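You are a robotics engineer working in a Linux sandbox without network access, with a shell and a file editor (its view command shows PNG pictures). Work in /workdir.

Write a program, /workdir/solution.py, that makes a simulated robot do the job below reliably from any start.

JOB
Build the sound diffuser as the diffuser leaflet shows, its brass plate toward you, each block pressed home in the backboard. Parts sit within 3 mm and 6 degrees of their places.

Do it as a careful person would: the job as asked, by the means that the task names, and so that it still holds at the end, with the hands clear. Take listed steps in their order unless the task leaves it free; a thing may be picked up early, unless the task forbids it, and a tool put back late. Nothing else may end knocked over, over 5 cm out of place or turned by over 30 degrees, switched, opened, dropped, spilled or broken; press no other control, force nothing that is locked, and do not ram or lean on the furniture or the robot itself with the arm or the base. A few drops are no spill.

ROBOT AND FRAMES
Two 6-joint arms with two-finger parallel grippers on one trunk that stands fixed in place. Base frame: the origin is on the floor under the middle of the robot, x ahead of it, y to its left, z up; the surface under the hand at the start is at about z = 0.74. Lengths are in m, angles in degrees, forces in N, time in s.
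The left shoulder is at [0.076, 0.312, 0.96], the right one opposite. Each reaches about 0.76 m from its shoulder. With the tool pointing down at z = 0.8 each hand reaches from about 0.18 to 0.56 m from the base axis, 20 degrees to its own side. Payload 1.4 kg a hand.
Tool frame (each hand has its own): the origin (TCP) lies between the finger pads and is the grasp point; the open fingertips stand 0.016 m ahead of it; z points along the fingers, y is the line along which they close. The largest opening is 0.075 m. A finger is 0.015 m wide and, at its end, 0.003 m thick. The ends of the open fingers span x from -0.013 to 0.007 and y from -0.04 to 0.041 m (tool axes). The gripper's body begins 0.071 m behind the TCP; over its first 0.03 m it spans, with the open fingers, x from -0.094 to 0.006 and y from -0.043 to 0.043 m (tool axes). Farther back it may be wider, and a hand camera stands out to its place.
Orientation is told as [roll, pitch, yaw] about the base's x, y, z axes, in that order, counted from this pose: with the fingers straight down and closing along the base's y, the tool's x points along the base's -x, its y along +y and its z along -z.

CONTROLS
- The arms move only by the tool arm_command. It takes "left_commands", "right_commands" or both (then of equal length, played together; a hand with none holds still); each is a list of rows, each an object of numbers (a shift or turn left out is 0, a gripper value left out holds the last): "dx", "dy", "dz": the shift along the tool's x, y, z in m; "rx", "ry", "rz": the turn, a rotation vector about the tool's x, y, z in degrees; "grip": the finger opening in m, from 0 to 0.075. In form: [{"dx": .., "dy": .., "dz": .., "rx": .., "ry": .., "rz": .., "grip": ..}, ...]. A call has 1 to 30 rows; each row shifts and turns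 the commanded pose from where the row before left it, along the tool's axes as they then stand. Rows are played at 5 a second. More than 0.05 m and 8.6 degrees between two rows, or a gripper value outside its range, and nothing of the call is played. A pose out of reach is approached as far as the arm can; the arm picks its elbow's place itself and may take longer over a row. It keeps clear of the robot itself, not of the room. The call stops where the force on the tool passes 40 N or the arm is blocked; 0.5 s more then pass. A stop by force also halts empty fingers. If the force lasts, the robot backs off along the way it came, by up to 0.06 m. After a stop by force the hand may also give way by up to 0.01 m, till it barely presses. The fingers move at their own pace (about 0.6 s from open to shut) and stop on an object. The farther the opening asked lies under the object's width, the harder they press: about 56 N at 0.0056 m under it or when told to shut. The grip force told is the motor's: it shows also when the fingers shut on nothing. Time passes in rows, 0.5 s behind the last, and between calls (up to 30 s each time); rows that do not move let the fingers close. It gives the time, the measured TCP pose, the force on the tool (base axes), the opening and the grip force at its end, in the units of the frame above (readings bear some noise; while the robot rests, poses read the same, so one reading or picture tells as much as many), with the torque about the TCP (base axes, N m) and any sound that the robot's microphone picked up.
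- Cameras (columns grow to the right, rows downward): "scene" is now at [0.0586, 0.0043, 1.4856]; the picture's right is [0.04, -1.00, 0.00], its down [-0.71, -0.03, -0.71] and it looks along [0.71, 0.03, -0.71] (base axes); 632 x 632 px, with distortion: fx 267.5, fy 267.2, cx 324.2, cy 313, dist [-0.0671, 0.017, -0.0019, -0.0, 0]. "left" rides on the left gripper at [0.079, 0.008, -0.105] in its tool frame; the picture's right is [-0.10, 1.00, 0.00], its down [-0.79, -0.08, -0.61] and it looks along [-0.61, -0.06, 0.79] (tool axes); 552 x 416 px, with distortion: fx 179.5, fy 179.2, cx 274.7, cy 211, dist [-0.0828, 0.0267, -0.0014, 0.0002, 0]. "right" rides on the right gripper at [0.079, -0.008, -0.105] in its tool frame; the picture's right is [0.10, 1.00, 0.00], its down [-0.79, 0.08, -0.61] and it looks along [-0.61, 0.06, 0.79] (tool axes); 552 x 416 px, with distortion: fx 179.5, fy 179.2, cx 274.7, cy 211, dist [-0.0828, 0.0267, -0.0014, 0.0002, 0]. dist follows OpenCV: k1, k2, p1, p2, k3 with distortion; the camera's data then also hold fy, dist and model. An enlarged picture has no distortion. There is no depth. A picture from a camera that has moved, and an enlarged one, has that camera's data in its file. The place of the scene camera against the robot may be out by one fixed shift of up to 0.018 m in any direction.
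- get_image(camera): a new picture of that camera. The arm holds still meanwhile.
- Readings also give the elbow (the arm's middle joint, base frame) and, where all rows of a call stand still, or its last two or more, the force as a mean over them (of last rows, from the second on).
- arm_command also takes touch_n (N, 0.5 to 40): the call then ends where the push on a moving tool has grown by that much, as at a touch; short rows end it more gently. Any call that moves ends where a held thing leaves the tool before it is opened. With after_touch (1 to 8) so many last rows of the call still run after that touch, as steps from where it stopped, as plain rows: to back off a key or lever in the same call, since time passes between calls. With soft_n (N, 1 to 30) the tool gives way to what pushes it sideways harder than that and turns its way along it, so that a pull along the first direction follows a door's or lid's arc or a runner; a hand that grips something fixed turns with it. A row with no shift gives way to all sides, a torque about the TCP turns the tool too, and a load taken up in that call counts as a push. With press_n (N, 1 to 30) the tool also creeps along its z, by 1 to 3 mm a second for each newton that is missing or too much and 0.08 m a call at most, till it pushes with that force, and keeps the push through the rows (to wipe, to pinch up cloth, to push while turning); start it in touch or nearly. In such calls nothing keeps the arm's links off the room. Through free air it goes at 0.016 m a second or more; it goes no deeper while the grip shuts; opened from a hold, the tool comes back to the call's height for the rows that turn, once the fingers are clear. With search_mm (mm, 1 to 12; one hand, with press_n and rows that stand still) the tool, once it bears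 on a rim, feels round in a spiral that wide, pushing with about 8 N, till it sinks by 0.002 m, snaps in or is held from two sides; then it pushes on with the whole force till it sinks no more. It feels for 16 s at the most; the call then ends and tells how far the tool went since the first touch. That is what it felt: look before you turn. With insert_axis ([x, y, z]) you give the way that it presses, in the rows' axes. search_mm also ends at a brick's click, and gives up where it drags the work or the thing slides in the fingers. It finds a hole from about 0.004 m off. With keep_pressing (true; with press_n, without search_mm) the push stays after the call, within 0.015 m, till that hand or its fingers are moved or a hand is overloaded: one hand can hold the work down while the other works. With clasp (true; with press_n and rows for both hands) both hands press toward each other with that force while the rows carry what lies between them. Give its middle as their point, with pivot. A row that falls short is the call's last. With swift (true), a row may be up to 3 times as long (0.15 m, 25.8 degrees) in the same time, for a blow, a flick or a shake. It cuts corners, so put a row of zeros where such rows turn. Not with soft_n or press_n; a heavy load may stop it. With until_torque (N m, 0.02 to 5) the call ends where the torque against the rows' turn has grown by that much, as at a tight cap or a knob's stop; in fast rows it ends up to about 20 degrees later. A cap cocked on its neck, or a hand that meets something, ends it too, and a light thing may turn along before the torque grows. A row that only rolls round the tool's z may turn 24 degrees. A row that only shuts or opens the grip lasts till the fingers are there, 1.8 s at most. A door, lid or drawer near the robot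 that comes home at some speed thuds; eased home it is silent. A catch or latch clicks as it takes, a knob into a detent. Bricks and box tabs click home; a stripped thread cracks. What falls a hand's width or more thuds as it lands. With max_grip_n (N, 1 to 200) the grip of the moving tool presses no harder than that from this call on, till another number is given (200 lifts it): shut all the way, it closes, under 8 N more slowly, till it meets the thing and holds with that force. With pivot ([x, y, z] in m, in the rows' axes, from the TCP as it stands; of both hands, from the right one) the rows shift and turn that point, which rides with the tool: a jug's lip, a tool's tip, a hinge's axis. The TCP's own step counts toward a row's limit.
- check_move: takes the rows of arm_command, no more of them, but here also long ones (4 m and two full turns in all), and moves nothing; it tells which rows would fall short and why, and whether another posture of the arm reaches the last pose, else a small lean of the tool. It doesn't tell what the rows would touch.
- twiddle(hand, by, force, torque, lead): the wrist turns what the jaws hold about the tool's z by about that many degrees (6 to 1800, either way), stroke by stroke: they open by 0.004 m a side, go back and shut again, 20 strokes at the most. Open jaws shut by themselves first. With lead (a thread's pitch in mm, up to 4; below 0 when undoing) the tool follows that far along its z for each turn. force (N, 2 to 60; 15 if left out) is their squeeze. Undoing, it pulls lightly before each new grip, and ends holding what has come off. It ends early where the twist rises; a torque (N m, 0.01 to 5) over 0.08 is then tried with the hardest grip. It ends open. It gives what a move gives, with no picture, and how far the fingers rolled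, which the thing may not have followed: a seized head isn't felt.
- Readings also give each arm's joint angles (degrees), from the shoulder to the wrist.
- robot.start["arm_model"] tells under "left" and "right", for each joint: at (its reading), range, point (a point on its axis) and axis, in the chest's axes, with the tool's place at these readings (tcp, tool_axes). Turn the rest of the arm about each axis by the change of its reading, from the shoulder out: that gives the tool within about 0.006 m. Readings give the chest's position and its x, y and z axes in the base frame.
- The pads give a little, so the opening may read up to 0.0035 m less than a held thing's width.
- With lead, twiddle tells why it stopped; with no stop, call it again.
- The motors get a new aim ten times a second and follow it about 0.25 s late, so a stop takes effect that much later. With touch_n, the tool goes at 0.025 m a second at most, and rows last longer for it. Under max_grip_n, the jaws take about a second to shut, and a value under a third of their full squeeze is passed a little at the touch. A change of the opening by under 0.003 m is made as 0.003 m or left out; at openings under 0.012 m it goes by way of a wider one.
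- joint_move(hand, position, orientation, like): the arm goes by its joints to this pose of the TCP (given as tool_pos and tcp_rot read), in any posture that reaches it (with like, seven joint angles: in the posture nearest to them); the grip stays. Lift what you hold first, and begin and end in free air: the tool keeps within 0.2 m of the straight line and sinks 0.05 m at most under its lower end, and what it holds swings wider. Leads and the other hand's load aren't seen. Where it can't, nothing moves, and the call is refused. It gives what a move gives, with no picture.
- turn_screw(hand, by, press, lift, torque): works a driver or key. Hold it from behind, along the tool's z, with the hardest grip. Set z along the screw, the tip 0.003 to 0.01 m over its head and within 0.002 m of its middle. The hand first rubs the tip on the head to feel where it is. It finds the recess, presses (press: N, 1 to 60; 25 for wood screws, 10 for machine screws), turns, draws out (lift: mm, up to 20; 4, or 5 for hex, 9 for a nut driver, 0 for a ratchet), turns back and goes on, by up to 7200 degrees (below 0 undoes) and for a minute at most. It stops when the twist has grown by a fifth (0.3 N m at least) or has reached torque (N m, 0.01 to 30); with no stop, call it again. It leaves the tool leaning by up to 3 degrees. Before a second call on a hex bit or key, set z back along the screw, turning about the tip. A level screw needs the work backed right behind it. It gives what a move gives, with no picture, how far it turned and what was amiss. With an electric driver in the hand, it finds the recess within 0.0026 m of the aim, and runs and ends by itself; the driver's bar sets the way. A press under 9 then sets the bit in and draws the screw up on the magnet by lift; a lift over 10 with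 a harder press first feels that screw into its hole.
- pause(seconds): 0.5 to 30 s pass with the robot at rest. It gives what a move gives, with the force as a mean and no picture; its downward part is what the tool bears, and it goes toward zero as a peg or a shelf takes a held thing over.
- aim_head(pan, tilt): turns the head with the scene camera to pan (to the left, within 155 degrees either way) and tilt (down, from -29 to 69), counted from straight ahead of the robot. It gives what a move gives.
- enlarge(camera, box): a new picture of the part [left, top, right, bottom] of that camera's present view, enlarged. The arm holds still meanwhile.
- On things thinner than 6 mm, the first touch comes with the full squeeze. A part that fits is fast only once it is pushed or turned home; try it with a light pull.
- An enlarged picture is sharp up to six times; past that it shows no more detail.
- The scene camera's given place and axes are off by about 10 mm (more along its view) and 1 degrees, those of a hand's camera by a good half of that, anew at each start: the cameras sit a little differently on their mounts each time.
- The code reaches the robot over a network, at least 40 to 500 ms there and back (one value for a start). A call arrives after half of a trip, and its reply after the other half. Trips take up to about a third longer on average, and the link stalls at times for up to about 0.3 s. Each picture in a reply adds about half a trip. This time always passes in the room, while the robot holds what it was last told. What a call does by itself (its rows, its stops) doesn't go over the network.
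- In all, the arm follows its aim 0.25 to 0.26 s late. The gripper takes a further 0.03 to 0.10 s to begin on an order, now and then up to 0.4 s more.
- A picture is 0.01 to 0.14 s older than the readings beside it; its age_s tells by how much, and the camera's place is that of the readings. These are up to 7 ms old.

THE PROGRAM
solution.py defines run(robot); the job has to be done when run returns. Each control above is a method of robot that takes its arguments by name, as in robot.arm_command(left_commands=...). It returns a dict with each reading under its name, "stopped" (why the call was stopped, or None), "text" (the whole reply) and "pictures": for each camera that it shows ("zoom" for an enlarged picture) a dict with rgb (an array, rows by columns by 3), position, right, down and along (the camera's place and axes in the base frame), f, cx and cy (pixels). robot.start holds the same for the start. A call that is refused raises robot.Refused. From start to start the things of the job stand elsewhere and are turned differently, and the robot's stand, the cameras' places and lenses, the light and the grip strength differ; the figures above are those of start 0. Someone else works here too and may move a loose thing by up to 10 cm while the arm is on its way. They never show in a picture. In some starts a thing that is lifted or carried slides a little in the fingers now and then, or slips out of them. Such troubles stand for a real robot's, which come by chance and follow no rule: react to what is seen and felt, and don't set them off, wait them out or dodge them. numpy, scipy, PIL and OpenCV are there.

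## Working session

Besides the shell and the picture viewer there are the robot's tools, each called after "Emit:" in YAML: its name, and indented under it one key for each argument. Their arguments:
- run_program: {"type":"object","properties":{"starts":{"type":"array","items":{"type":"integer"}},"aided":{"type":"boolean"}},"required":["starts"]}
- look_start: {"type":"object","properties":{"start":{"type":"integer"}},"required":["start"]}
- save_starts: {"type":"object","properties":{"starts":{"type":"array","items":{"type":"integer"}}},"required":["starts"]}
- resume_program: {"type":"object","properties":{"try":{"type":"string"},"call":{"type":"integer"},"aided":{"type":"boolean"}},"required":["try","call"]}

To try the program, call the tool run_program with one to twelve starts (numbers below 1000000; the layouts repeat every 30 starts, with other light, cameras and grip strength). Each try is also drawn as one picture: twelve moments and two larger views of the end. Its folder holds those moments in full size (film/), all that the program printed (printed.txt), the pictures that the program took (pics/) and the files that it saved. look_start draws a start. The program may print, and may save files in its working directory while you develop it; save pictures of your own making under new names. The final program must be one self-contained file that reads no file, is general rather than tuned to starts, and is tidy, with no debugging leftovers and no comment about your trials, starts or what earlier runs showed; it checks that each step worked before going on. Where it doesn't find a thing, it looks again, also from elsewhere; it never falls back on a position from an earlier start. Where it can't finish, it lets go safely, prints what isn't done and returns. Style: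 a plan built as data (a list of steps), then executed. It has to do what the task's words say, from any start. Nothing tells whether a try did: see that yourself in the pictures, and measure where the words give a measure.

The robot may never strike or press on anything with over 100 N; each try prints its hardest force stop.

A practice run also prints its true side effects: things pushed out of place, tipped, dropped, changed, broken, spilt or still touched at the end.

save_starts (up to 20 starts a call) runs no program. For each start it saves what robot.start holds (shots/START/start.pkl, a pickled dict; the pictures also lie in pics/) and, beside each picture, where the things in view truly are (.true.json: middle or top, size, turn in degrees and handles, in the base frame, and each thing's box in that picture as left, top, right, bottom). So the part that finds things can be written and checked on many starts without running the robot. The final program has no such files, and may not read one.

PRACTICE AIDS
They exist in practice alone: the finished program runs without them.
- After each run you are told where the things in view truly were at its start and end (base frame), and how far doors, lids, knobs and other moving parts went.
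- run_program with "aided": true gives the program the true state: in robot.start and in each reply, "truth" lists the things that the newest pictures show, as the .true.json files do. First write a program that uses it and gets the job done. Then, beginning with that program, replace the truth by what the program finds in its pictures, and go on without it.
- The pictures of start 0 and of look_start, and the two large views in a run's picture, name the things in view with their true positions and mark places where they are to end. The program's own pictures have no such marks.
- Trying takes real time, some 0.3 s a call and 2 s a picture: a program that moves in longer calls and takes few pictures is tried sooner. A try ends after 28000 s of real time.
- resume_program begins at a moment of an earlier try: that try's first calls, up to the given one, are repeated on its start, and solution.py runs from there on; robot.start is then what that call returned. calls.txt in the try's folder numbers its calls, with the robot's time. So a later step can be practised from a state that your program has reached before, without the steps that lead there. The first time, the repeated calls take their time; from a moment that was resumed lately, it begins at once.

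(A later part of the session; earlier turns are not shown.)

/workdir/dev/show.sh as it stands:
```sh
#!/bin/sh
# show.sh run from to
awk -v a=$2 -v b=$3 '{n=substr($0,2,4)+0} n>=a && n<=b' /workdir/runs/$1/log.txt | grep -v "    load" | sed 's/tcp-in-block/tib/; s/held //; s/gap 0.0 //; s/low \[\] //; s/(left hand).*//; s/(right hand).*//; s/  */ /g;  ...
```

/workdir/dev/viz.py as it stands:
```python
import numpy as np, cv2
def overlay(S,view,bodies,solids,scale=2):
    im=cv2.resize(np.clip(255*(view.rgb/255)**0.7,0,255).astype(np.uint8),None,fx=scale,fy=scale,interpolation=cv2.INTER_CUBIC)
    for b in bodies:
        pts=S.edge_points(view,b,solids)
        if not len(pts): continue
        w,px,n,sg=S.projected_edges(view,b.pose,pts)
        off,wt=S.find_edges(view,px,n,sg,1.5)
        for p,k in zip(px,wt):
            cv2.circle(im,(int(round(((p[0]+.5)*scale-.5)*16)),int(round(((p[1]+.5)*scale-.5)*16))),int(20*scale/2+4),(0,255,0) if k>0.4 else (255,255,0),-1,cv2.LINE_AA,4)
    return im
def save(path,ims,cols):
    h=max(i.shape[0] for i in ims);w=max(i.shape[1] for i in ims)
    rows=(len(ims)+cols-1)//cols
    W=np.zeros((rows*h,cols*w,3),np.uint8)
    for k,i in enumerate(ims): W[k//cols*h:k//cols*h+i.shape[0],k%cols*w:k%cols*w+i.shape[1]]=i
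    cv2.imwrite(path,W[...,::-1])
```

Emit:
run_program:
  starts: [71,72,73,74,75,76,77,78,79,80,81,82]

```text
start 71: the program ran to its end; ended at 601 s after 348 calls; force stops 0; side effects: none; picture: runs/038_start71/film.png
truly, at the start (base frame, m): short block middle [0.45, 0.22, 0.768], turned -93.0 degrees; tall block middle [0.61, -0.29, 0.793], turned -93.0 degrees; medium block middle [0.53, -0.215, 0.781], turned -91.0 degrees; tall block middle [0.51, 0.295, 0.793], turned -90.0 degrees; short block middle [0.45, -0.215, 0.768], turned -89.0 degrees; medium block middle [0.45, 0.145, 0.781], turned -83.0 degrees; extra tall block middle [0.53, 0.22, 0.806], turned -86.0 degrees; short block middle [0.53, 0.145, 0.768], turned -88.0 degrees; extra tall block middle [0.51, -0.365, 0.806], turned -83.0 degrees; tall block middle [0.45, -0.29, 0.793], turned -94.0 degrees; short block middle [0.61, 0.145, 0.768], turned -95.0 degrees; extra tall block middle [0.61, 0.22, 0.806], turned -88.0 degrees; medium block middle [0.61, -0.215, 0.781], turned -96.0 degrees; tall block middle [0.53, -0.29, 0.793], turned -97.0 degrees; reel deck zero button middle [0.258, 0.625, 0.894], slid to -0.0 (shut 0.0, open 0.002); reel deck stop button middle [0.216, 0.625, 0.894], slid to -0.0 (shut 0.0, open 0.002)
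truly, at the end (base frame, m): short block middle [0.56, 0.008, 0.779], turned -90.0 degrees; tall block middle [0.476, -0.076, 0.804], turned -90.0 degrees; medium block middle [0.476, -0.034, 0.791], turned -90.0 degrees; tall block middle [0.559, 0.05, 0.804], turned -90.0 degrees; short block middle [0.477, -0.118, 0.779], turned -90.0 degrees; medium block middle [0.517, 0.05, 0.791], turned -90.0 degrees; extra tall block middle [0.518, 0.008, 0.816], turned -89.0 degrees; short block middle [0.475, 0.049, 0.779], turned -89.0 degrees; extra tall block middle [0.519, -0.118, 0.816], turned -90.0 degrees; tall block middle [0.476, 0.008, 0.804], turned -90.0 degrees; short block middle [0.518, -0.076, 0.779], turned -89.0 degrees; extra tall block middle [0.56, -0.034, 0.816], turned -89.0 degrees; medium block middle [0.56, -0.076, 0.791], turned -90.0 degrees; tall block middle [0.561, -0.118, 0.804], turned -90.0 degrees; reel deck zero button middle [0.258, 0.625, 0.894], slid to -0.0 (shut 0.0, open 0.002); reel deck stop button middle [0.216, 0.625, 0.894], slid to -0.0 (shut 0.0, open 0.002)
truly, parts that move: reel deck zero button slides from 0 (shut) to 2 (open) mm: -0 at the start, -0 to -0 on the way, -0 at the end; reel deck stop button slides from 0 (shut) to 2 (open) mm: -0 at the start, -0 to -0 on the way, -0 at the end
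The diffuser is built.

start 72: the program ran to its end; ended at 596 s after 405 calls; force stops 0; side effects: none; picture: runs/038_start72/film.png
truly, at the start (base frame, m): short block middle [0.45, 0.22, 0.768], turned -93.0 degrees; tall block middle [0.61, -0.29, 0.793], turned -93.0 degrees; medium block middle [0.53, -0.215, 0.781], turned -91.0 degrees; tall block middle [0.51, 0.295, 0.793], turned -90.0 degrees; short block middle [0.45, -0.215, 0.768], turned -89.0 degrees; medium block middle [0.45, 0.145, 0.781], turned -83.0 degrees; extra tall block middle [0.53, 0.22, 0.806], turned -86.0 degrees; short block middle [0.53, 0.145, 0.768], turned -88.0 degrees; extra tall block middle [0.51, -0.365, 0.806], turned -83.0 degrees; tall block middle [0.45, -0.29, 0.793], turned -94.0 degrees; short block middle [0.61, 0.145, 0.768], turned -95.0 degrees; extra tall block middle [0.61, 0.22, 0.806], turned -88.0 degrees; medium block middle [0.61, -0.215, 0.781], turned -96.0 degrees; tall block middle [0.53, -0.29, 0.793], turned -97.0 degrees; reel deck zero button middle [0.258, 0.625, 0.894], slid to -0.0 (shut 0.0, open 0.002); reel deck stop button middle [0.216, 0.625, 0.894], slid to -0.0 (shut 0.0, open 0.002)
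truly, at the end (base frame, m): short block middle [0.476, 0.049, 0.779], turned -90.0 degrees; tall block middle [0.476, 0.007, 0.804], turned -90.0 degrees; medium block middle [0.476, -0.035, 0.791], turned -90.0 degrees; tall block middle [0.56, 0.049, 0.804], turned -90.0 degrees; short block middle [0.476, -0.119, 0.779], turned -90.0 degrees; medium block middle [0.518, 0.049, 0.791], turned -90.0 degrees; extra tall block middle [0.518, 0.007, 0.816], turned -89.0 degrees; short block middle [0.518, -0.077, 0.779], turned -89.0 degrees; extra tall block middle [0.518, -0.119, 0.816], turned -90.0 degrees; tall block middle [0.56, -0.119, 0.804], turned -91.0 degrees; extra tall block middle [0.56, -0.035, 0.816], turned -90.0 degrees; medium block middle [0.56, -0.077, 0.791], turned -90.0 degrees; tall block middle [0.476, -0.077, 0.804], turned -91.0 degrees; reel deck zero button middle [0.258, 0.625, 0.894], slid to -0.0 (shut 0.0, open 0.002); reel deck stop button middle [0.216, 0.625, 0.894], slid to -0.0 (shut 0.0, open 0.002); reel deck play button middle [0.174, 0.625, 0.894], slid to -0.0 (shut 0.0, open 0.002)
truly, parts that move: reel deck zero button slides from 0 (shut) to 2 (open) mm: -0 at the start, -0 to -0 on the way, -0 at the end; reel deck stop button slides from 0 (shut) to 2 (open) mm: -0 at the start, -0 to -0 on the way, -0 at the end; reel deck play button slides from 0 (shut) to 2 (open) mm: -0 at the start, -0 to -0 on the way, -0 at the end
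Seat the medium block of row 3, column 3: the medium block has slipped out of the right hand
Seat the tall block of row 3, column 4: the tall block has slipped out of the right hand
The diffuser is built.

start 73: the program ran to its end; ended at 498 s after 359 calls; force stops 0; side effects: none; picture: runs/038_start73/film.png
truly, at the start (base frame, m): short block middle [0.45, 0.22, 0.768], turned -93.0 degrees; tall block middle [0.61, -0.29, 0.793], turned -93.0 degrees; medium block middle [0.53, -0.215, 0.781], turned -91.0 degrees; tall block middle [0.51, 0.295, 0.793], turned -90.0 degrees; short block middle [0.45, -0.215, 0.768], turned -89.0 degrees; medium block middle [0.45, 0.145, 0.781], turned -83.0 degrees; extra tall block middle [0.53, 0.22, 0.806], turned -86.0 degrees; short block middle [0.53, 0.145, 0.768], turned -88.0 degrees; extra tall block middle [0.51, -0.365, 0.806], turned -83.0 degrees; tall block middle [0.45, -0.29, 0.793], turned -94.0 degrees; short block middle [0.61, 0.145, 0.768], turned -95.0 degrees; extra tall block middle [0.61, 0.22, 0.806], turned -88.0 degrees; medium block middle [0.61, -0.215, 0.781], turned -96.0 degrees; tall block middle [0.53, -0.29, 0.793], turned -97.0 degrees; reel deck zero button middle [0.258, 0.625, 0.894], slid to -0.0 (shut 0.0, open 0.002); reel deck stop button middle [0.216, 0.625, 0.894], slid to -0.0 (shut 0.0, open 0.002)
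truly, at the end (base frame, m): short block middle [0.477, 0.049, 0.779], turned -89.0 degrees; tall block middle [0.478, -0.077, 0.804], turned -90.0 degrees; medium block middle [0.477, -0.035, 0.791], turned -90.0 degrees; tall block middle [0.561, 0.049, 0.804], turned -90.0 degrees; short block middle [0.478, -0.119, 0.779], turned -90.0 degrees; medium block middle [0.519, 0.049, 0.791], turned -89.0 degrees; extra tall block middle [0.519, 0.007, 0.816], turned -89.0 degrees; short block middle [0.52, -0.077, 0.779], turned -89.0 degrees; extra tall block middle [0.52, -0.119, 0.816], turned -90.0 degrees; tall block middle [0.562, -0.119, 0.804], turned -90.0 degrees; extra tall block middle [0.561, -0.035, 0.816], turned -89.0 degrees; medium block middle [0.562, -0.077, 0.791], turned -90.0 degrees; tall block middle [0.477, 0.007, 0.804], turned -90.0 degrees; reel deck zero button middle [0.258, 0.625, 0.894], slid to -0.0 (shut 0.0, open 0.002); reel deck stop button middle [0.216, 0.625, 0.894], slid to -0.0 (shut 0.0, open 0.002); reel deck play button middle [0.174, 0.625, 0.894], slid to -0.0 (shut 0.0, open 0.002)
truly, parts that move: reel deck zero button slides from 0 (shut) to 2 (open) mm: -0 at the start, -0 to -0 on the way, -0 at the end; reel deck stop button slides from 0 (shut) to 2 (open) mm: -0 at the start, -0 to -0 on the way, -0 at the end; reel deck play button slides from 0 (shut) to 2 (open) mm: -0 at the start, -0 to -0 on the way, -0 at the end
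Seat the medium block of row 1, column 4: the medium block is not where it was
The diffuser is built.

start 74: the program ran to its end; ended at 641 s after 386 calls; force stops 0; side effects: none; picture: runs/038_start74/film.png
truly, at the start (base frame, m): short block middle [0.45, 0.22, 0.768], turned -93.0 degrees; tall block middle [0.61, -0.29, 0.793], turned -93.0 degrees; medium block middle [0.53, -0.215, 0.781], turned -91.0 degrees; tall block middle [0.51, 0.295, 0.793], turned -90.0 degrees; short block middle [0.45, -0.215, 0.768], turned -89.0 degrees; medium block middle [0.45, 0.145, 0.781], turned -83.0 degrees; extra tall block middle [0.53, 0.22, 0.806], turned -86.0 degrees; short block middle [0.53, 0.145, 0.768], turned -88.0 degrees; extra tall block middle [0.51, -0.365, 0.806], turned -83.0 degrees; tall block middle [0.45, -0.29, 0.793], turned -94.0 degrees; short block middle [0.61, 0.145, 0.768], turned -95.0 degrees; extra tall block middle [0.61, 0.22, 0.806], turned -88.0 degrees; medium block middle [0.61, -0.215, 0.781], turned -96.0 degrees; tall block middle [0.53, -0.29, 0.793], turned -97.0 degrees; reel deck zero button middle [0.258, 0.625, 0.894], slid to -0.0 (shut 0.0, open 0.002); reel deck stop button middle [0.216, 0.625, 0.894], slid to -0.0 (shut 0.0, open 0.002)
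truly, at the end (base frame, m): short block middle [0.478, 0.049, 0.779], turned -89.0 degrees; tall block middle [0.478, -0.077, 0.804], turned -90.0 degrees; medium block middle [0.478, -0.035, 0.791], turned -90.0 degrees; tall block middle [0.562, 0.05, 0.804], turned -89.0 degrees; short block middle [0.479, -0.119, 0.779], turned -90.0 degrees; medium block middle [0.52, 0.049, 0.791], turned -90.0 degrees; extra tall block middle [0.366, 0.031, 0.796], turned -31.0 degrees; short block middle [0.52, -0.077, 0.779], turned -89.0 degrees; extra tall block middle [0.562, -0.034, 0.816], turned -90.0 degrees; tall block middle [0.478, 0.007, 0.804], turned -90.0 degrees; extra tall block middle [0.52, 0.007, 0.816], turned -89.0 degrees; medium block middle [0.562, -0.076, 0.791], turned -90.0 degrees; tall block middle [0.563, -0.118, 0.804], turned -90.0 degrees; reel deck zero button middle [0.258, 0.625, 0.894], slid to -0.0 (shut 0.0, open 0.002); reel deck stop button middle [0.216, 0.625, 0.894], slid to -0.0 (shut 0.0, open 0.002); reel deck play button middle [0.174, 0.625, 0.894], slid to -0.0 (shut 0.0, open 0.002)
truly, parts that move: reel deck zero button slides from 0 (shut) to 2 (open) mm: -0 at the start, -0 to -0 on the way, -0 at the end; reel deck stop button slides from 0 (shut) to 2 (open) mm: -0 at the start, -0 to -0 on the way, -0 at the end; reel deck play button slides from 0 (shut) to 2 (open) mm: -0 at the start, -0 to -0 on the way, -0 at the end
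Seat the extra tall block of row 1, column 3: the extra tall block has slipped out of the left hand
Seat the extra tall block of row 2, column 5: no hand can bring any extra tall block to its socket
Seat the extra tall block of row 2, column 5: no hand can bring any extra tall block to its socket
Seat the extra tall block of row 2, column 5: no hand can bring any extra tall block to its socket
Seat the extra tall block of row 2, column 5: no hand can bring any extra tall block to its socket
Seat the extra tall block of row 2, column 5: no hand can bring any extra tall block to its socket
Seat the extra tall block of row 2, column 5: no hand can bring any extra tall block to its socket
Seat the extra tall block of row 2, column 5: no hand can bring any extra tall block to its socket
Seat the extra tall block of row 2, column 5: no hand can bring any extra tall block to its socket
Seat the extra tall block of row 2, column 5: no hand can bring any extra tall block to its socket
Seat the extra tall block of row 2, column 5: no hand can bring any extra tall block to its socket
Seat the extra tall block of row 2, column 5: no hand can bring any extra tall block to its socket
Seat the extra tall block of row 2, column 5: no hand can bring any extra tall block to its socket
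Not done: Seat the extra tall block of row 2, column 5; Move the hands clear; Check the diffuser

start 75: the program ran to its end; ended at 537 s after 364 calls; force stops 0; side effects: none; picture: runs/038_start75/film.png
truly, at the start (base frame, m): short block middle [0.45, 0.22, 0.768], turned -93.0 degrees; tall block middle [0.61, -0.29, 0.793], turned -93.0 degrees; medium block middle [0.53, -0.215, 0.781], turned -91.0 degrees; tall block middle [0.51, 0.295, 0.793], turned -90.0 degrees; short block middle [0.45, -0.215, 0.768], turned -89.0 degrees; medium block middle [0.45, 0.145, 0.781], turned -83.0 degrees; extra tall block middle [0.53, 0.22, 0.806], turned -86.0 degrees; short block middle [0.53, 0.145, 0.768], turned -88.0 degrees; extra tall block middle [0.51, -0.365, 0.806], turned -83.0 degrees; tall block middle [0.45, -0.29, 0.793], turned -94.0 degrees; short block middle [0.61, 0.145, 0.768], turned -95.0 degrees; extra tall block middle [0.61, 0.22, 0.806], turned -88.0 degrees; medium block middle [0.61, -0.215, 0.781], turned -96.0 degrees; tall block middle [0.53, -0.29, 0.793], turned -97.0 degrees; diffuser backboard middle [0.52, -0.035, 0.761], turned -90.0 degrees; diffuser tray middle [0.56, -0.035, 0.751], turned -90.0 degrees
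truly, at the end (base frame, m): short block middle [0.518, -0.077, 0.779], turned -90.0 degrees; tall block middle [0.476, -0.077, 0.804], turned -90.0 degrees; medium block middle [0.476, -0.035, 0.791], turned -91.0 degrees; tall block middle [0.56, 0.049, 0.804], turned -90.0 degrees; short block middle [0.476, -0.119, 0.779], turned -90.0 degrees; medium block middle [0.518, 0.049, 0.791], turned -90.0 degrees; extra tall block middle [0.518, 0.007, 0.816], turned -89.0 degrees; short block middle [0.476, 0.049, 0.779], turned -90.0 degrees; extra tall block middle [0.518, -0.119, 0.816], turned -90.0 degrees; tall block middle [0.56, -0.119, 0.804], turned -90.0 degrees; short block middle [0.56, 0.007, 0.779], turned -90.0 degrees; extra tall block middle [0.56, -0.035, 0.816], turned -89.0 degrees; medium block middle [0.56, -0.077, 0.791], turned -90.0 degrees; tall block middle [0.476, 0.007, 0.804], turned -90.0 degrees; reel deck zero button middle [0.258, 0.625, 0.894], slid to -0.0 (shut 0.0, open 0.002); reel deck stop button middle [0.216, 0.625, 0.894], slid to -0.0 (shut 0.0, open 0.002)
truly, parts that move: reel deck zero button slides from 0 (shut) to 2 (open) mm: -0 at the start, -0 to -0 on the way, -0 at the end; reel deck stop button slides from 0 (shut) to 2 (open) mm: -0 at the start, -0 to -0 on the way, -0 at the end
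The diffuser is built.

start 76: the program ran to its end; ended at 659 s after 426 calls; force stops 0; side effects: none; picture: runs/038_start76/film.png
truly, at the start (base frame, m): short block middle [0.45, 0.22, 0.768], turned -93.0 degrees; tall block middle [0.61, -0.29, 0.793], turned -93.0 degrees; medium block middle [0.53, -0.215, 0.781], turned -91.0 degrees; tall block middle [0.51, 0.295, 0.793], turned -90.0 degrees; short block middle [0.45, -0.215, 0.768], turned -89.0 degrees; medium block middle [0.45, 0.145, 0.781], turned -83.0 degrees; extra tall block middle [0.53, 0.22, 0.806], turned -86.0 degrees; short block middle [0.53, 0.145, 0.768], turned -88.0 degrees; extra tall block middle [0.51, -0.365, 0.806], turned -83.0 degrees; tall block middle [0.45, -0.29, 0.793], turned -94.0 degrees; short block middle [0.61, 0.145, 0.768], turned -95.0 degrees; extra tall block middle [0.61, 0.22, 0.806], turned -88.0 degrees; medium block middle [0.61, -0.215, 0.781], turned -96.0 degrees; tall block middle [0.53, -0.29, 0.793], turned -97.0 degrees; reel deck zero button middle [0.258, 0.625, 0.894], slid to -0.0 (shut 0.0, open 0.002); reel deck stop button middle [0.216, 0.625, 0.894], slid to -0.0 (shut 0.0, open 0.002)
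truly, at the end (base frame, m): short block middle [0.476, -0.119, 0.779], turned -90.0 degrees; tall block middle [0.476, -0.077, 0.804], turned -90.0 degrees; medium block middle [0.477, -0.035, 0.791], turned -90.0 degrees; tall block middle [0.561, 0.049, 0.804], turned -90.0 degrees; short block middle [0.518, -0.077, 0.779], turned -90.0 degrees; medium block middle [0.519, 0.049, 0.791], turned -90.0 degrees; extra tall block middle [0.519, 0.007, 0.816], turned -89.0 degrees; short block middle [0.477, 0.049, 0.779], turned -90.0 degrees; extra tall block middle [0.518, -0.119, 0.816], turned -90.0 degrees; tall block middle [0.56, -0.119, 0.804], turned -91.0 degrees; extra tall block middle [0.561, -0.035, 0.816], turned -89.0 degrees; medium block middle [0.56, -0.077, 0.791], turned -90.0 degrees; tall block middle [0.477, 0.007, 0.804], turned -90.0 degrees; reel deck zero button middle [0.258, 0.625, 0.894], slid to -0.0 (shut 0.0, open 0.002); reel deck stop button middle [0.216, 0.625, 0.894], slid to -0.0 (shut 0.0, open 0.002); reel deck play button middle [0.174, 0.625, 0.894], slid to -0.0 (shut 0.0, open 0.002)
truly, parts that move: reel deck zero button slides from 0 (shut) to 2 (open) mm: -0 at the start, -0 to -0 on the way, -0 at the end; reel deck stop button slides from 0 (shut) to 2 (open) mm: -0 at the start, -0 to -0 on the way, -0 at the end; reel deck play button slides from 0 (shut) to 2 (open) mm: -0 at the start, -0 to -0 on the way, -0 at the end
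Seat the short block of row 2, column 4: the short block is not where it was
Seat the extra tall block of row 2, column 5: the extra tall block has slipped out of the right hand
The diffuser is built.

start 77: the program ran to its end; ended at 553 s after 367 calls; force stops 0; side effects: none; picture: runs/038_start77/film.png
truly, at the start (base frame, m): short block middle [0.45, 0.22, 0.768], turned -93.0 degrees; tall block middle [0.61, -0.29, 0.793], turned -93.0 degrees; medium block middle [0.53, -0.215, 0.781], turned -91.0 degrees; tall block middle [0.51, 0.295, 0.793], turned -90.0 degrees; short block middle [0.45, -0.215, 0.768], turned -89.0 degrees; medium block middle [0.45, 0.145, 0.781], turned -83.0 degrees; extra tall block middle [0.53, 0.22, 0.806], turned -86.0 degrees; short block middle [0.53, 0.145, 0.768], turned -88.0 degrees; extra tall block middle [0.51, -0.365, 0.806], turned -83.0 degrees; tall block middle [0.45, -0.29, 0.793], turned -94.0 degrees; short block middle [0.61, 0.145, 0.768], turned -95.0 degrees; extra tall block middle [0.61, 0.22, 0.806], turned -88.0 degrees; medium block middle [0.61, -0.215, 0.781], turned -96.0 degrees; tall block middle [0.53, -0.29, 0.793], turned -97.0 degrees; reel deck zero button middle [0.258, 0.625, 0.894], slid to -0.0 (shut 0.0, open 0.002); reel deck stop button middle [0.216, 0.625, 0.894], slid to -0.0 (shut 0.0, open 0.002)
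truly, at the end (base frame, m): short block middle [0.476, 0.048, 0.779], turned -89.0 degrees; tall block middle [0.562, -0.119, 0.804], turned -90.0 degrees; medium block middle [0.477, -0.036, 0.791], turned -90.0 degrees; tall block middle [0.56, 0.049, 0.804], turned -89.0 degrees; short block middle [0.478, -0.12, 0.779], turned -89.0 degrees; medium block middle [0.518, 0.049, 0.791], turned -89.0 degrees; extra tall block middle [0.518, 0.007, 0.816], turned -88.0 degrees; short block middle [0.519, -0.077, 0.779], turned -88.0 degrees; extra tall block middle [0.52, -0.119, 0.816], turned -90.0 degrees; tall block middle [0.476, 0.006, 0.804], turned -90.0 degrees; extra tall block middle [0.561, -0.035, 0.816], turned -89.0 degrees; medium block middle [0.561, -0.077, 0.791], turned -90.0 degrees; tall block middle [0.477, -0.078, 0.804], turned -90.0 degrees; reel deck zero button middle [0.258, 0.625, 0.894], slid to -0.0 (shut 0.0, open 0.002); reel deck stop button middle [0.216, 0.625, 0.894], slid to -0.0 (shut 0.0, open 0.002); reel deck play button middle [0.174, 0.625, 0.894], slid to -0.0 (shut 0.0, open 0.002)
truly, parts that move: reel deck zero button slides from 0 (shut) to 2 (open) mm: -0 at the start, -0 to -0 on the way, -0 at the end; reel deck stop button slides from 0 (shut) to 2 (open) mm: -0 at the start, -0 to -0 on the way, -0 at the end; reel deck play button slides from 0 (shut) to 2 (open) mm: -0 at the start, -0 to -0 on the way, -0 at the end
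The diffuser is built.

start 78: the program ran to its end; ended at 607 s after 354 calls; force stops 0; side effects: none; picture: runs/038_start78/film.png
truly, at the start (base frame, m): short block middle [0.45, 0.22, 0.768], turned -93.0 degrees; tall block middle [0.61, -0.29, 0.793], turned -93.0 degrees; medium block middle [0.53, -0.215, 0.781], turned -91.0 degrees; tall block middle [0.51, 0.295, 0.793], turned -90.0 degrees; short block middle [0.45, -0.215, 0.768], turned -89.0 degrees; medium block middle [0.45, 0.145, 0.781], turned -83.0 degrees; extra tall block middle [0.53, 0.22, 0.806], turned -86.0 degrees; short block middle [0.53, 0.145, 0.768], turned -88.0 degrees; extra tall block middle [0.51, -0.365, 0.806], turned -83.0 degrees; tall block middle [0.45, -0.29, 0.793], turned -94.0 degrees; short block middle [0.61, 0.145, 0.768], turned -95.0 degrees; extra tall block middle [0.61, 0.22, 0.806], turned -88.0 degrees; medium block middle [0.61, -0.215, 0.781], turned -96.0 degrees; tall block middle [0.53, -0.29, 0.793], turned -97.0 degrees; reel deck zero button middle [0.258, 0.625, 0.894], slid to -0.0 (shut 0.0, open 0.002); reel deck stop button middle [0.216, 0.625, 0.894], slid to -0.0 (shut 0.0, open 0.002)
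truly, at the end (base frame, m): short block middle [0.558, 0.008, 0.779], turned -90.0 degrees; tall block middle [0.474, 0.008, 0.804], turned -89.0 degrees; medium block middle [0.474, -0.034, 0.791], turned -90.0 degrees; tall block middle [0.557, 0.05, 0.804], turned -89.0 degrees; short block middle [0.475, -0.118, 0.779], turned -90.0 degrees; medium block middle [0.515, 0.05, 0.791], turned -89.0 degrees; extra tall block middle [0.558, -0.034, 0.816], turned -89.0 degrees; short block middle [0.517, -0.076, 0.779], turned -89.0 degrees; extra tall block middle [0.517, -0.118, 0.816], turned -89.0 degrees; tall block middle [0.475, -0.076, 0.804], turned -89.0 degrees; short block middle [0.473, 0.05, 0.779], turned -89.0 degrees; extra tall block middle [0.516, 0.008, 0.816], turned -89.0 degrees; medium block middle [0.559, -0.076, 0.791], turned -89.0 degrees; tall block middle [0.559, -0.118, 0.804], turned -90.0 degrees; reel deck zero button middle [0.258, 0.625, 0.894], slid to -0.0 (shut 0.0, open 0.002); reel deck stop button middle [0.216, 0.625, 0.894], slid to -0.0 (shut 0.0, open 0.002)
truly, parts that move: reel deck zero button slides from 0 (shut) to 2 (open) mm: -0 at the start, -0 to -0 on the way, -0 at the end; reel deck stop button slides from 0 (shut) to 2 (open) mm: -0 at the start, -0 to -0 on the way, -0 at the end
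The diffuser is built.

start 79: the program ran to its end; ended at 505 s after 364 calls; force stops 0; side effects: none; picture: runs/038_start79/film.png
truly, at the start (base frame, m): short block middle [0.45, 0.22, 0.768], turned -93.0 degrees; tall block middle [0.61, -0.29, 0.793], turned -93.0 degrees; medium block middle [0.53, -0.215, 0.781], turned -91.0 degrees; tall block middle [0.51, 0.295, 0.793], turned -90.0 degrees; short block middle [0.45, -0.215, 0.768], turned -89.0 degrees; medium block middle [0.45, 0.145, 0.781], turned -83.0 degrees; extra tall block middle [0.53, 0.22, 0.806], turned -86.0 degrees; short block middle [0.53, 0.145, 0.768], turned -88.0 degrees; extra tall block middle [0.51, -0.365, 0.806], turned -83.0 degrees; tall block middle [0.45, -0.29, 0.793], turned -94.0 degrees; short block middle [0.61, 0.145, 0.768], turned -95.0 degrees; extra tall block middle [0.61, 0.22, 0.806], turned -88.0 degrees; medium block middle [0.61, -0.215, 0.781], turned -96.0 degrees; tall block middle [0.53, -0.29, 0.793], turned -97.0 degrees; reel deck zero button middle [0.258, 0.625, 0.894], slid to -0.0 (shut 0.0, open 0.002); reel deck stop button middle [0.216, 0.625, 0.894], slid to -0.0 (shut 0.0, open 0.002)
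truly, at the end (base frame, m): short block middle [0.475, 0.049, 0.779], turned -89.0 degrees; tall block middle [0.476, -0.077, 0.804], turned -90.0 degrees; medium block middle [0.476, -0.035, 0.791], turned -90.0 degrees; tall block middle [0.559, 0.05, 0.804], turned -89.0 degrees; short block middle [0.476, -0.119, 0.779], turned -90.0 degrees; medium block middle [0.517, 0.049, 0.791], turned -90.0 degrees; extra tall block middle [0.518, 0.007, 0.816], turned -89.0 degrees; short block middle [0.518, -0.077, 0.779], turned -89.0 degrees; extra tall block middle [0.518, -0.119, 0.816], turned -90.0 degrees; tall block middle [0.56, -0.118, 0.804], turned -90.0 degrees; extra tall block middle [0.56, -0.034, 0.816], turned -89.0 degrees; medium block middle [0.56, -0.076, 0.791], turned -90.0 degrees; tall block middle [0.476, 0.007, 0.804], turned -90.0 degrees; reel deck zero button middle [0.258, 0.625, 0.894], slid to -0.0 (shut 0.0, open 0.002); reel deck stop button middle [0.216, 0.625, 0.894], slid to -0.0 (shut 0.0, open 0.002); reel deck play button middle [0.174, 0.625, 0.894], slid to -0.0 (shut 0.0, open 0.002)
truly, parts that move: reel deck zero button slides from 0 (shut) to 2 (open) mm: -0 at the start, -0 to -0 on the way, -0 at the end; reel deck stop button slides from 0 (shut) to 2 (open) mm: -0 at the start, -0 to -0 on the way, -0 at the end; reel deck play button slides from 0 (shut) to 2 (open) mm: -0 at the start, -0 to -0 on the way, -0 at the end
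Seat the short block of row 2, column 4: the short block has slipped out of the left hand
The diffuser is built.

start 80: the program ran to its end; ended at 683 s after 444 calls; force stops 0; side effects: none; picture: runs/038_start80/film.png
truly, at the start (base frame, m): short block middle [0.45, 0.22, 0.768], turned -93.0 degrees; tall block middle [0.61, -0.29, 0.793], turned -93.0 degrees; medium block middle [0.53, -0.215, 0.781], turned -91.0 degrees; tall block middle [0.51, 0.295, 0.793], turned -90.0 degrees; short block middle [0.45, -0.215, 0.768], turned -89.0 degrees; medium block middle [0.45, 0.145, 0.781], turned -83.0 degrees; extra tall block middle [0.53, 0.22, 0.806], turned -86.0 degrees; short block middle [0.53, 0.145, 0.768], turned -88.0 degrees; extra tall block middle [0.51, -0.365, 0.806], turned -83.0 degrees; tall block middle [0.45, -0.29, 0.793], turned -94.0 degrees; short block middle [0.61, 0.145, 0.768], turned -95.0 degrees; extra tall block middle [0.61, 0.22, 0.806], turned -88.0 degrees; medium block middle [0.61, -0.215, 0.781], turned -96.0 degrees; tall block middle [0.53, -0.29, 0.793], turned -97.0 degrees; reel deck zero button middle [0.258, 0.625, 0.894], slid to -0.0 (shut 0.0, open 0.002); reel deck stop button middle [0.216, 0.625, 0.894], slid to -0.0 (shut 0.0, open 0.002)
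truly, at the end (base frame, m): short block middle [0.477, -0.119, 0.779], turned -89.0 degrees; tall block middle [0.476, 0.007, 0.804], turned -90.0 degrees; medium block middle [0.477, -0.035, 0.791], turned -89.0 degrees; tall block middle [0.56, 0.049, 0.804], turned -89.0 degrees; short block middle [0.519, -0.077, 0.779], turned -90.0 degrees; medium block middle [0.518, 0.049, 0.791], turned -89.0 degrees; extra tall block middle [0.518, 0.007, 0.816], turned -88.0 degrees; short block middle [0.476, 0.049, 0.779], turned -89.0 degrees; extra tall block middle [0.519, -0.119, 0.816], turned -90.0 degrees; tall block middle [0.561, -0.119, 0.804], turned -90.0 degrees; extra tall block middle [0.561, -0.035, 0.816], turned -89.0 degrees; medium block middle [0.561, -0.077, 0.791], turned -89.0 degrees; tall block middle [0.477, -0.077, 0.804], turned -89.0 degrees; reel deck zero button middle [0.258, 0.625, 0.894], slid to -0.0 (shut 0.0, open 0.002); reel deck stop button middle [0.216, 0.625, 0.894], slid to -0.0 (shut 0.0, open 0.002); reel deck play button middle [0.174, 0.625, 0.894], slid to -0.0 (shut 0.0, open 0.002)
truly, parts that move: reel deck zero button slides from 0 (shut) to 2 (open) mm: -0 at the start, -0 to -0 on the way, -0 at the end; reel deck stop button slides from 0 (shut) to 2 (open) mm: -0 at the start, -0 to -0 on the way, -0 at the end; reel deck play button slides from 0 (shut) to 2 (open) mm: -0 at the start, -0 to -0 on the way, -0 at the end
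Seat the short block of row 2, column 4: the short block is not where it was
Seat the medium block of row 2, column 1: the medium block has slipped out of the left hand
The diffuser is built.

start 81: the program ran to its end; ended at 521 s after 343 calls; force stops 0; side effects: none; picture: runs/038_start81/film.png
truly, at the start (base frame, m): short block middle [0.45, 0.22, 0.768], turned -93.0 degrees; tall block middle [0.61, -0.29, 0.793], turned -93.0 degrees; medium block middle [0.53, -0.215, 0.781], turned -91.0 degrees; tall block middle [0.51, 0.295, 0.793], turned -90.0 degrees; short block middle [0.45, -0.215, 0.768], turned -89.0 degrees; medium block middle [0.45, 0.145, 0.781], turned -83.0 degrees; extra tall block middle [0.53, 0.22, 0.806], turned -86.0 degrees; short block middle [0.53, 0.145, 0.768], turned -88.0 degrees; extra tall block middle [0.51, -0.365, 0.806], turned -83.0 degrees; tall block middle [0.45, -0.29, 0.793], turned -94.0 degrees; short block middle [0.61, 0.145, 0.768], turned -95.0 degrees; extra tall block middle [0.61, 0.22, 0.806], turned -88.0 degrees; medium block middle [0.61, -0.215, 0.781], turned -96.0 degrees; tall block middle [0.53, -0.29, 0.793], turned -97.0 degrees; reel deck zero button middle [0.258, 0.625, 0.894], slid to -0.0 (shut 0.0, open 0.002); reel deck stop button middle [0.216, 0.625, 0.894], slid to -0.0 (shut 0.0, open 0.002)
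truly, at the end (base frame, m): short block middle [0.478, 0.049, 0.779], turned -90.0 degrees; tall block middle [0.478, 0.007, 0.804], turned -90.0 degrees; medium block middle [0.478, -0.035, 0.791], turned -90.0 degrees; tall block middle [0.562, 0.049, 0.804], turned -90.0 degrees; short block middle [0.478, -0.119, 0.779], turned -90.0 degrees; medium block middle [0.52, 0.049, 0.791], turned -90.0 degrees; extra tall block middle [0.52, 0.007, 0.816], turned -90.0 degrees; short block middle [0.52, -0.077, 0.779], turned -89.0 degrees; extra tall block middle [0.52, -0.119, 0.816], turned -90.0 degrees; tall block middle [0.478, -0.077, 0.804], turned -91.0 degrees; extra tall block middle [0.562, -0.035, 0.816], turned -90.0 degrees; medium block middle [0.562, -0.077, 0.791], turned -90.0 degrees; tall block middle [0.562, -0.119, 0.804], turned -91.0 degrees; reel deck zero button middle [0.258, 0.625, 0.894], slid to -0.0 (shut 0.0, open 0.002); reel deck stop button middle [0.216, 0.625, 0.894], slid to -0.0 (shut 0.0, open 0.002); reel deck play button middle [0.174, 0.625, 0.894], slid to -0.0 (shut 0.0, open 0.002)
truly, parts that move: reel deck zero button slides from 0 (shut) to 2 (open) mm: -0 at the start, -0 to -0 on the way, -0 at the end; reel deck stop button slides from 0 (shut) to 2 (open) mm: -0 at the start, -0 to -0 on the way, -0 at the end; reel deck play button slides from 0 (shut) to 2 (open) mm: -0 at the start, -0 to -0 on the way, -0 at the end
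The diffuser is built.

start 82: the program ran to its end; ended at 652 s after 399 calls; force stops 0; side effects: none; picture: runs/038_start82/film.png
truly, at the start (base frame, m): short block middle [0.45, 0.22, 0.768], turned -93.0 degrees; tall block middle [0.61, -0.29, 0.793], turned -93.0 degrees; medium block middle [0.53, -0.215, 0.781], turned -91.0 degrees; tall block middle [0.51, 0.295, 0.793], turned -90.0 degrees; short block middle [0.45, -0.215, 0.768], turned -89.0 degrees; medium block middle [0.45, 0.145, 0.781], turned -83.0 degrees; extra tall block middle [0.53, 0.22, 0.806], turned -86.0 degrees; short block middle [0.53, 0.145, 0.768], turned -88.0 degrees; extra tall block middle [0.51, -0.365, 0.806], turned -83.0 degrees; tall block middle [0.45, -0.29, 0.793], turned -94.0 degrees; short block middle [0.61, 0.145, 0.768], turned -95.0 degrees; extra tall block middle [0.61, 0.22, 0.806], turned -88.0 degrees; medium block middle [0.61, -0.215, 0.781], turned -96.0 degrees; tall block middle [0.53, -0.29, 0.793], turned -97.0 degrees; reel deck zero button middle [0.258, 0.625, 0.894], slid to -0.0 (shut 0.0, open 0.002); reel deck stop button middle [0.216, 0.625, 0.894], slid to -0.0 (shut 0.0, open 0.002)
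truly, at the end (base frame, m): short block middle [0.518, -0.077, 0.779], turned -89.0 degrees; tall block middle [0.476, 0.007, 0.804], turned -89.0 degrees; medium block middle [0.476, -0.035, 0.791], turned -90.0 degrees; tall block middle [0.559, 0.05, 0.804], turned -89.0 degrees; short block middle [0.476, -0.119, 0.779], turned -90.0 degrees; medium block middle [0.517, 0.049, 0.791], turned -89.0 degrees; extra tall block middle [0.518, 0.007, 0.816], turned -89.0 degrees; short block middle [0.475, 0.049, 0.779], turned -89.0 degrees; extra tall block middle [0.518, -0.119, 0.816], turned -90.0 degrees; tall block middle [0.476, -0.077, 0.804], turned -90.0 degrees; extra tall block middle [0.56, -0.034, 0.816], turned -89.0 degrees; medium block middle [0.56, -0.076, 0.791], turned -89.0 degrees; tall block middle [0.56, -0.118, 0.804], turned -90.0 degrees; reel deck zero button middle [0.258, 0.625, 0.894], slid to -0.0 (shut 0.0, open 0.002); reel deck stop button middle [0.216, 0.625, 0.894], slid to -0.0 (shut 0.0, open 0.002); reel deck play button middle [0.174, 0.625, 0.894], slid to -0.0 (shut 0.0, open 0.002)
truly, parts that move: reel deck zero button slides from 0 (shut) to 2 (open) mm: -0 at the start, -0 to -0 on the way, -0 at the end; reel deck stop button slides from 0 (shut) to 2 (open) mm: -0 at the start, -0 to -0 on the way, -0 at the end; reel deck play button slides from 0 (shut) to 2 (open) mm: -0 at the start, -0 to -0 on the way, -0 at the end
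Seat the tall block of row 1, column 5: the tall block has slipped out of the right hand
The diffuser is built.
```

```bash
cd /workdir
n=$(grep "PRINT.*slipped" runs/038_start74/log.txt | sed -E 's/^\[ *([0-9]+).*/\1/'); dev/show.sh 038_start74 $((n-2)) 366 230 | grep -v " look\| move\| push\| grip" | sed -E 's/(survey [0-9.]+s).*lacking/\1 lacking/' | head -50; cat dev/replay.py
```

```text
[285 430.6] lower
[287 434.0] !! arm_command [] stopped in row 5: the thing left the tool; the commande
[287 434.0] PRINT Seat the extra tall block of row 1, column 3: the extra tall block has slipped out of the left hand
[287 434.0] regroup
[292 438.3] find_loose 3.8s [('e', 'FALLEN', [615, 188, 770], [1.0, 0.05, 0.0])]
[292 438.3] survey 4.1s lacking {}
[292 438.3] search_by_hand
[294 446.0] find_loose 1.3s [('e', 'FALLEN', [615, 187, 770], [-1.0, -0.05, -0.0])]
[294 446.0] examine 1.5s ('e', 'FALLEN', [615, 188, 770], [1.0, 0.05, 0.0]) -> [('e', 'FALLEN', [615, 187, 770], [-1.0, -0.05, -0.0])] 
[294 446.0] choose ('extra tall', (0, 2)) 3.8s left ('e', 'FALLEN', [615, 187, 770], [-1.0, -0.05, -0.0]) yaw 3 slant 55 z [0.82, 0.04, -0.57] tib [12.6 0. 105.5] open 0.055999999999999994 cost 13.4 near -0.03
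[294 446.0] pick
[300 459.4] put_down
[300 459.4] place_for 0.2s ('e', 358, 33, 752, 60) yaw 60 slant 35 z [-0.29, -0.5, -0.82] cost 3.5
[306 471.1] put at ('e', 358, 33, 752, 60)
[308 474.6] find_loose 1.4s [('e', 'FALLEN', [364, 36, 790], [0.0, -0.0, -1.0])]
[308 474.6] examine 1.6s ('e', 358, 33, 752, 60) -> [('e', 'FALLEN', [364, 36, 790], [0.0, -0.0, -1.0])] 
[308 474.6] choose ('extra tall', (0, 2)) 5.7s right ('e', 511, -359, 762, 7) yaw 7 slant 40 z [0.64, 0.08, -0.77] tib [-5. 0. 90.] open 0.052 cost 3.6 near None
[308 474.6] pick
[315 493.0] lower
[328 508.5] press
[329 512.5] !! arm_command ['heard: snap'] 
[331 514.6] choose ('extra tall', (1, 1)) 5.6s left ('e', 606, 229, 762, 3) yaw 3 slant 40 z [0.64, 0.03, -0.77] tib [-5. 0. 90.] open 0.052 cost 3.6 near None
[331 514.6] pick
[339 533.2] lower
[362 557.1] LOAD 0.93 tib change [1.7 0.1 7.4] [0. -2.6 -0. ]
from S import *
import S,json,sys,glob,pickle,time
from viz import overlay,save
np.set_printoptions(precision=2,suppress=True,linewidth=200)
class FA:
    def load(s,tool=None): return Block(s.held.kind,tool@s.held.pose)
def scene_of(e):
    sc=Scene.__new__(Scene); sc.design=e['design']; sc.board=Board(Pose(*e['board']),e['design']); sc.board.seated=dict(e['seated']); sc.tray=Tray(Pose(*e['tray']))
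    sc.loose=[Block(k,Pose(R,p)) for k,R,p in e['loose']]; sc.leaflet=Box(upright(*e['leaflet'],0),np.array([0,-.1,-.02]),np.array([.1,.3,.25])); sc.arms=[]; sc.reference=e['reference']; return sc
def looks(run):
    L=pickle.load(open(f'../runs/{run}/looks.pkl','rb')); fs=[]
    for f in sorted(glob.glob(f'../runs/{run}/pics/*_zoom.json'),key=lambda f:int(f.split('/')[-1].split('_')[0])):
        j=json.load(open(f))
        if any(abs(j['f']-e['f'])<1e-6 for e in L): fs.append(f)
    if len(fs)!=len(L): print('count',len(fs),len(L))
    for e,f in zip(L,fs): e['file']=f
    return L
def load(e):
    j=json.load(open(e['file'])); j['rgb']=cv2.imread(e['file'][:-5]+'.png')[...,::-1].copy()
    arm=FA(); arm.hand=e['hand']; arm.gap=e['gap']; arm.held=e['held'] and Block(e['held'][0],Pose(*e['held'][1:]))
    return scene_of(e),arm,View(j,Pose(*e['rig']),Pose(*e['mount']))
if __name__=='__main__':
    ims=[]
    for a in sys.argv[1:]:
        run,n=a.split(':'); e=next(e for e in looks(run) if e['n']==int(n))
        for wide in (False,True):
            sc,arm,v=load(e)
            try: r=sc.match(arm,v,wide); print(a,wide,round(support_of(list(r.values())),2),[(b.name,c,round(s,2)) for b,(c,s) in r.items() if c>5],Pose(*e['read']).twist_to(v.rig)*[1e3,1e3,1e3,57,57,57])
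            except Trouble as t: print(t)
            if not wide: ims.append(overlay(S,v,[sc.board]+sc.loose,solids_of([sc.board]+sc.loose)+gripper_solids(v.rig,arm.gap),1))
    save('../pics/m.png',ims,2)
```

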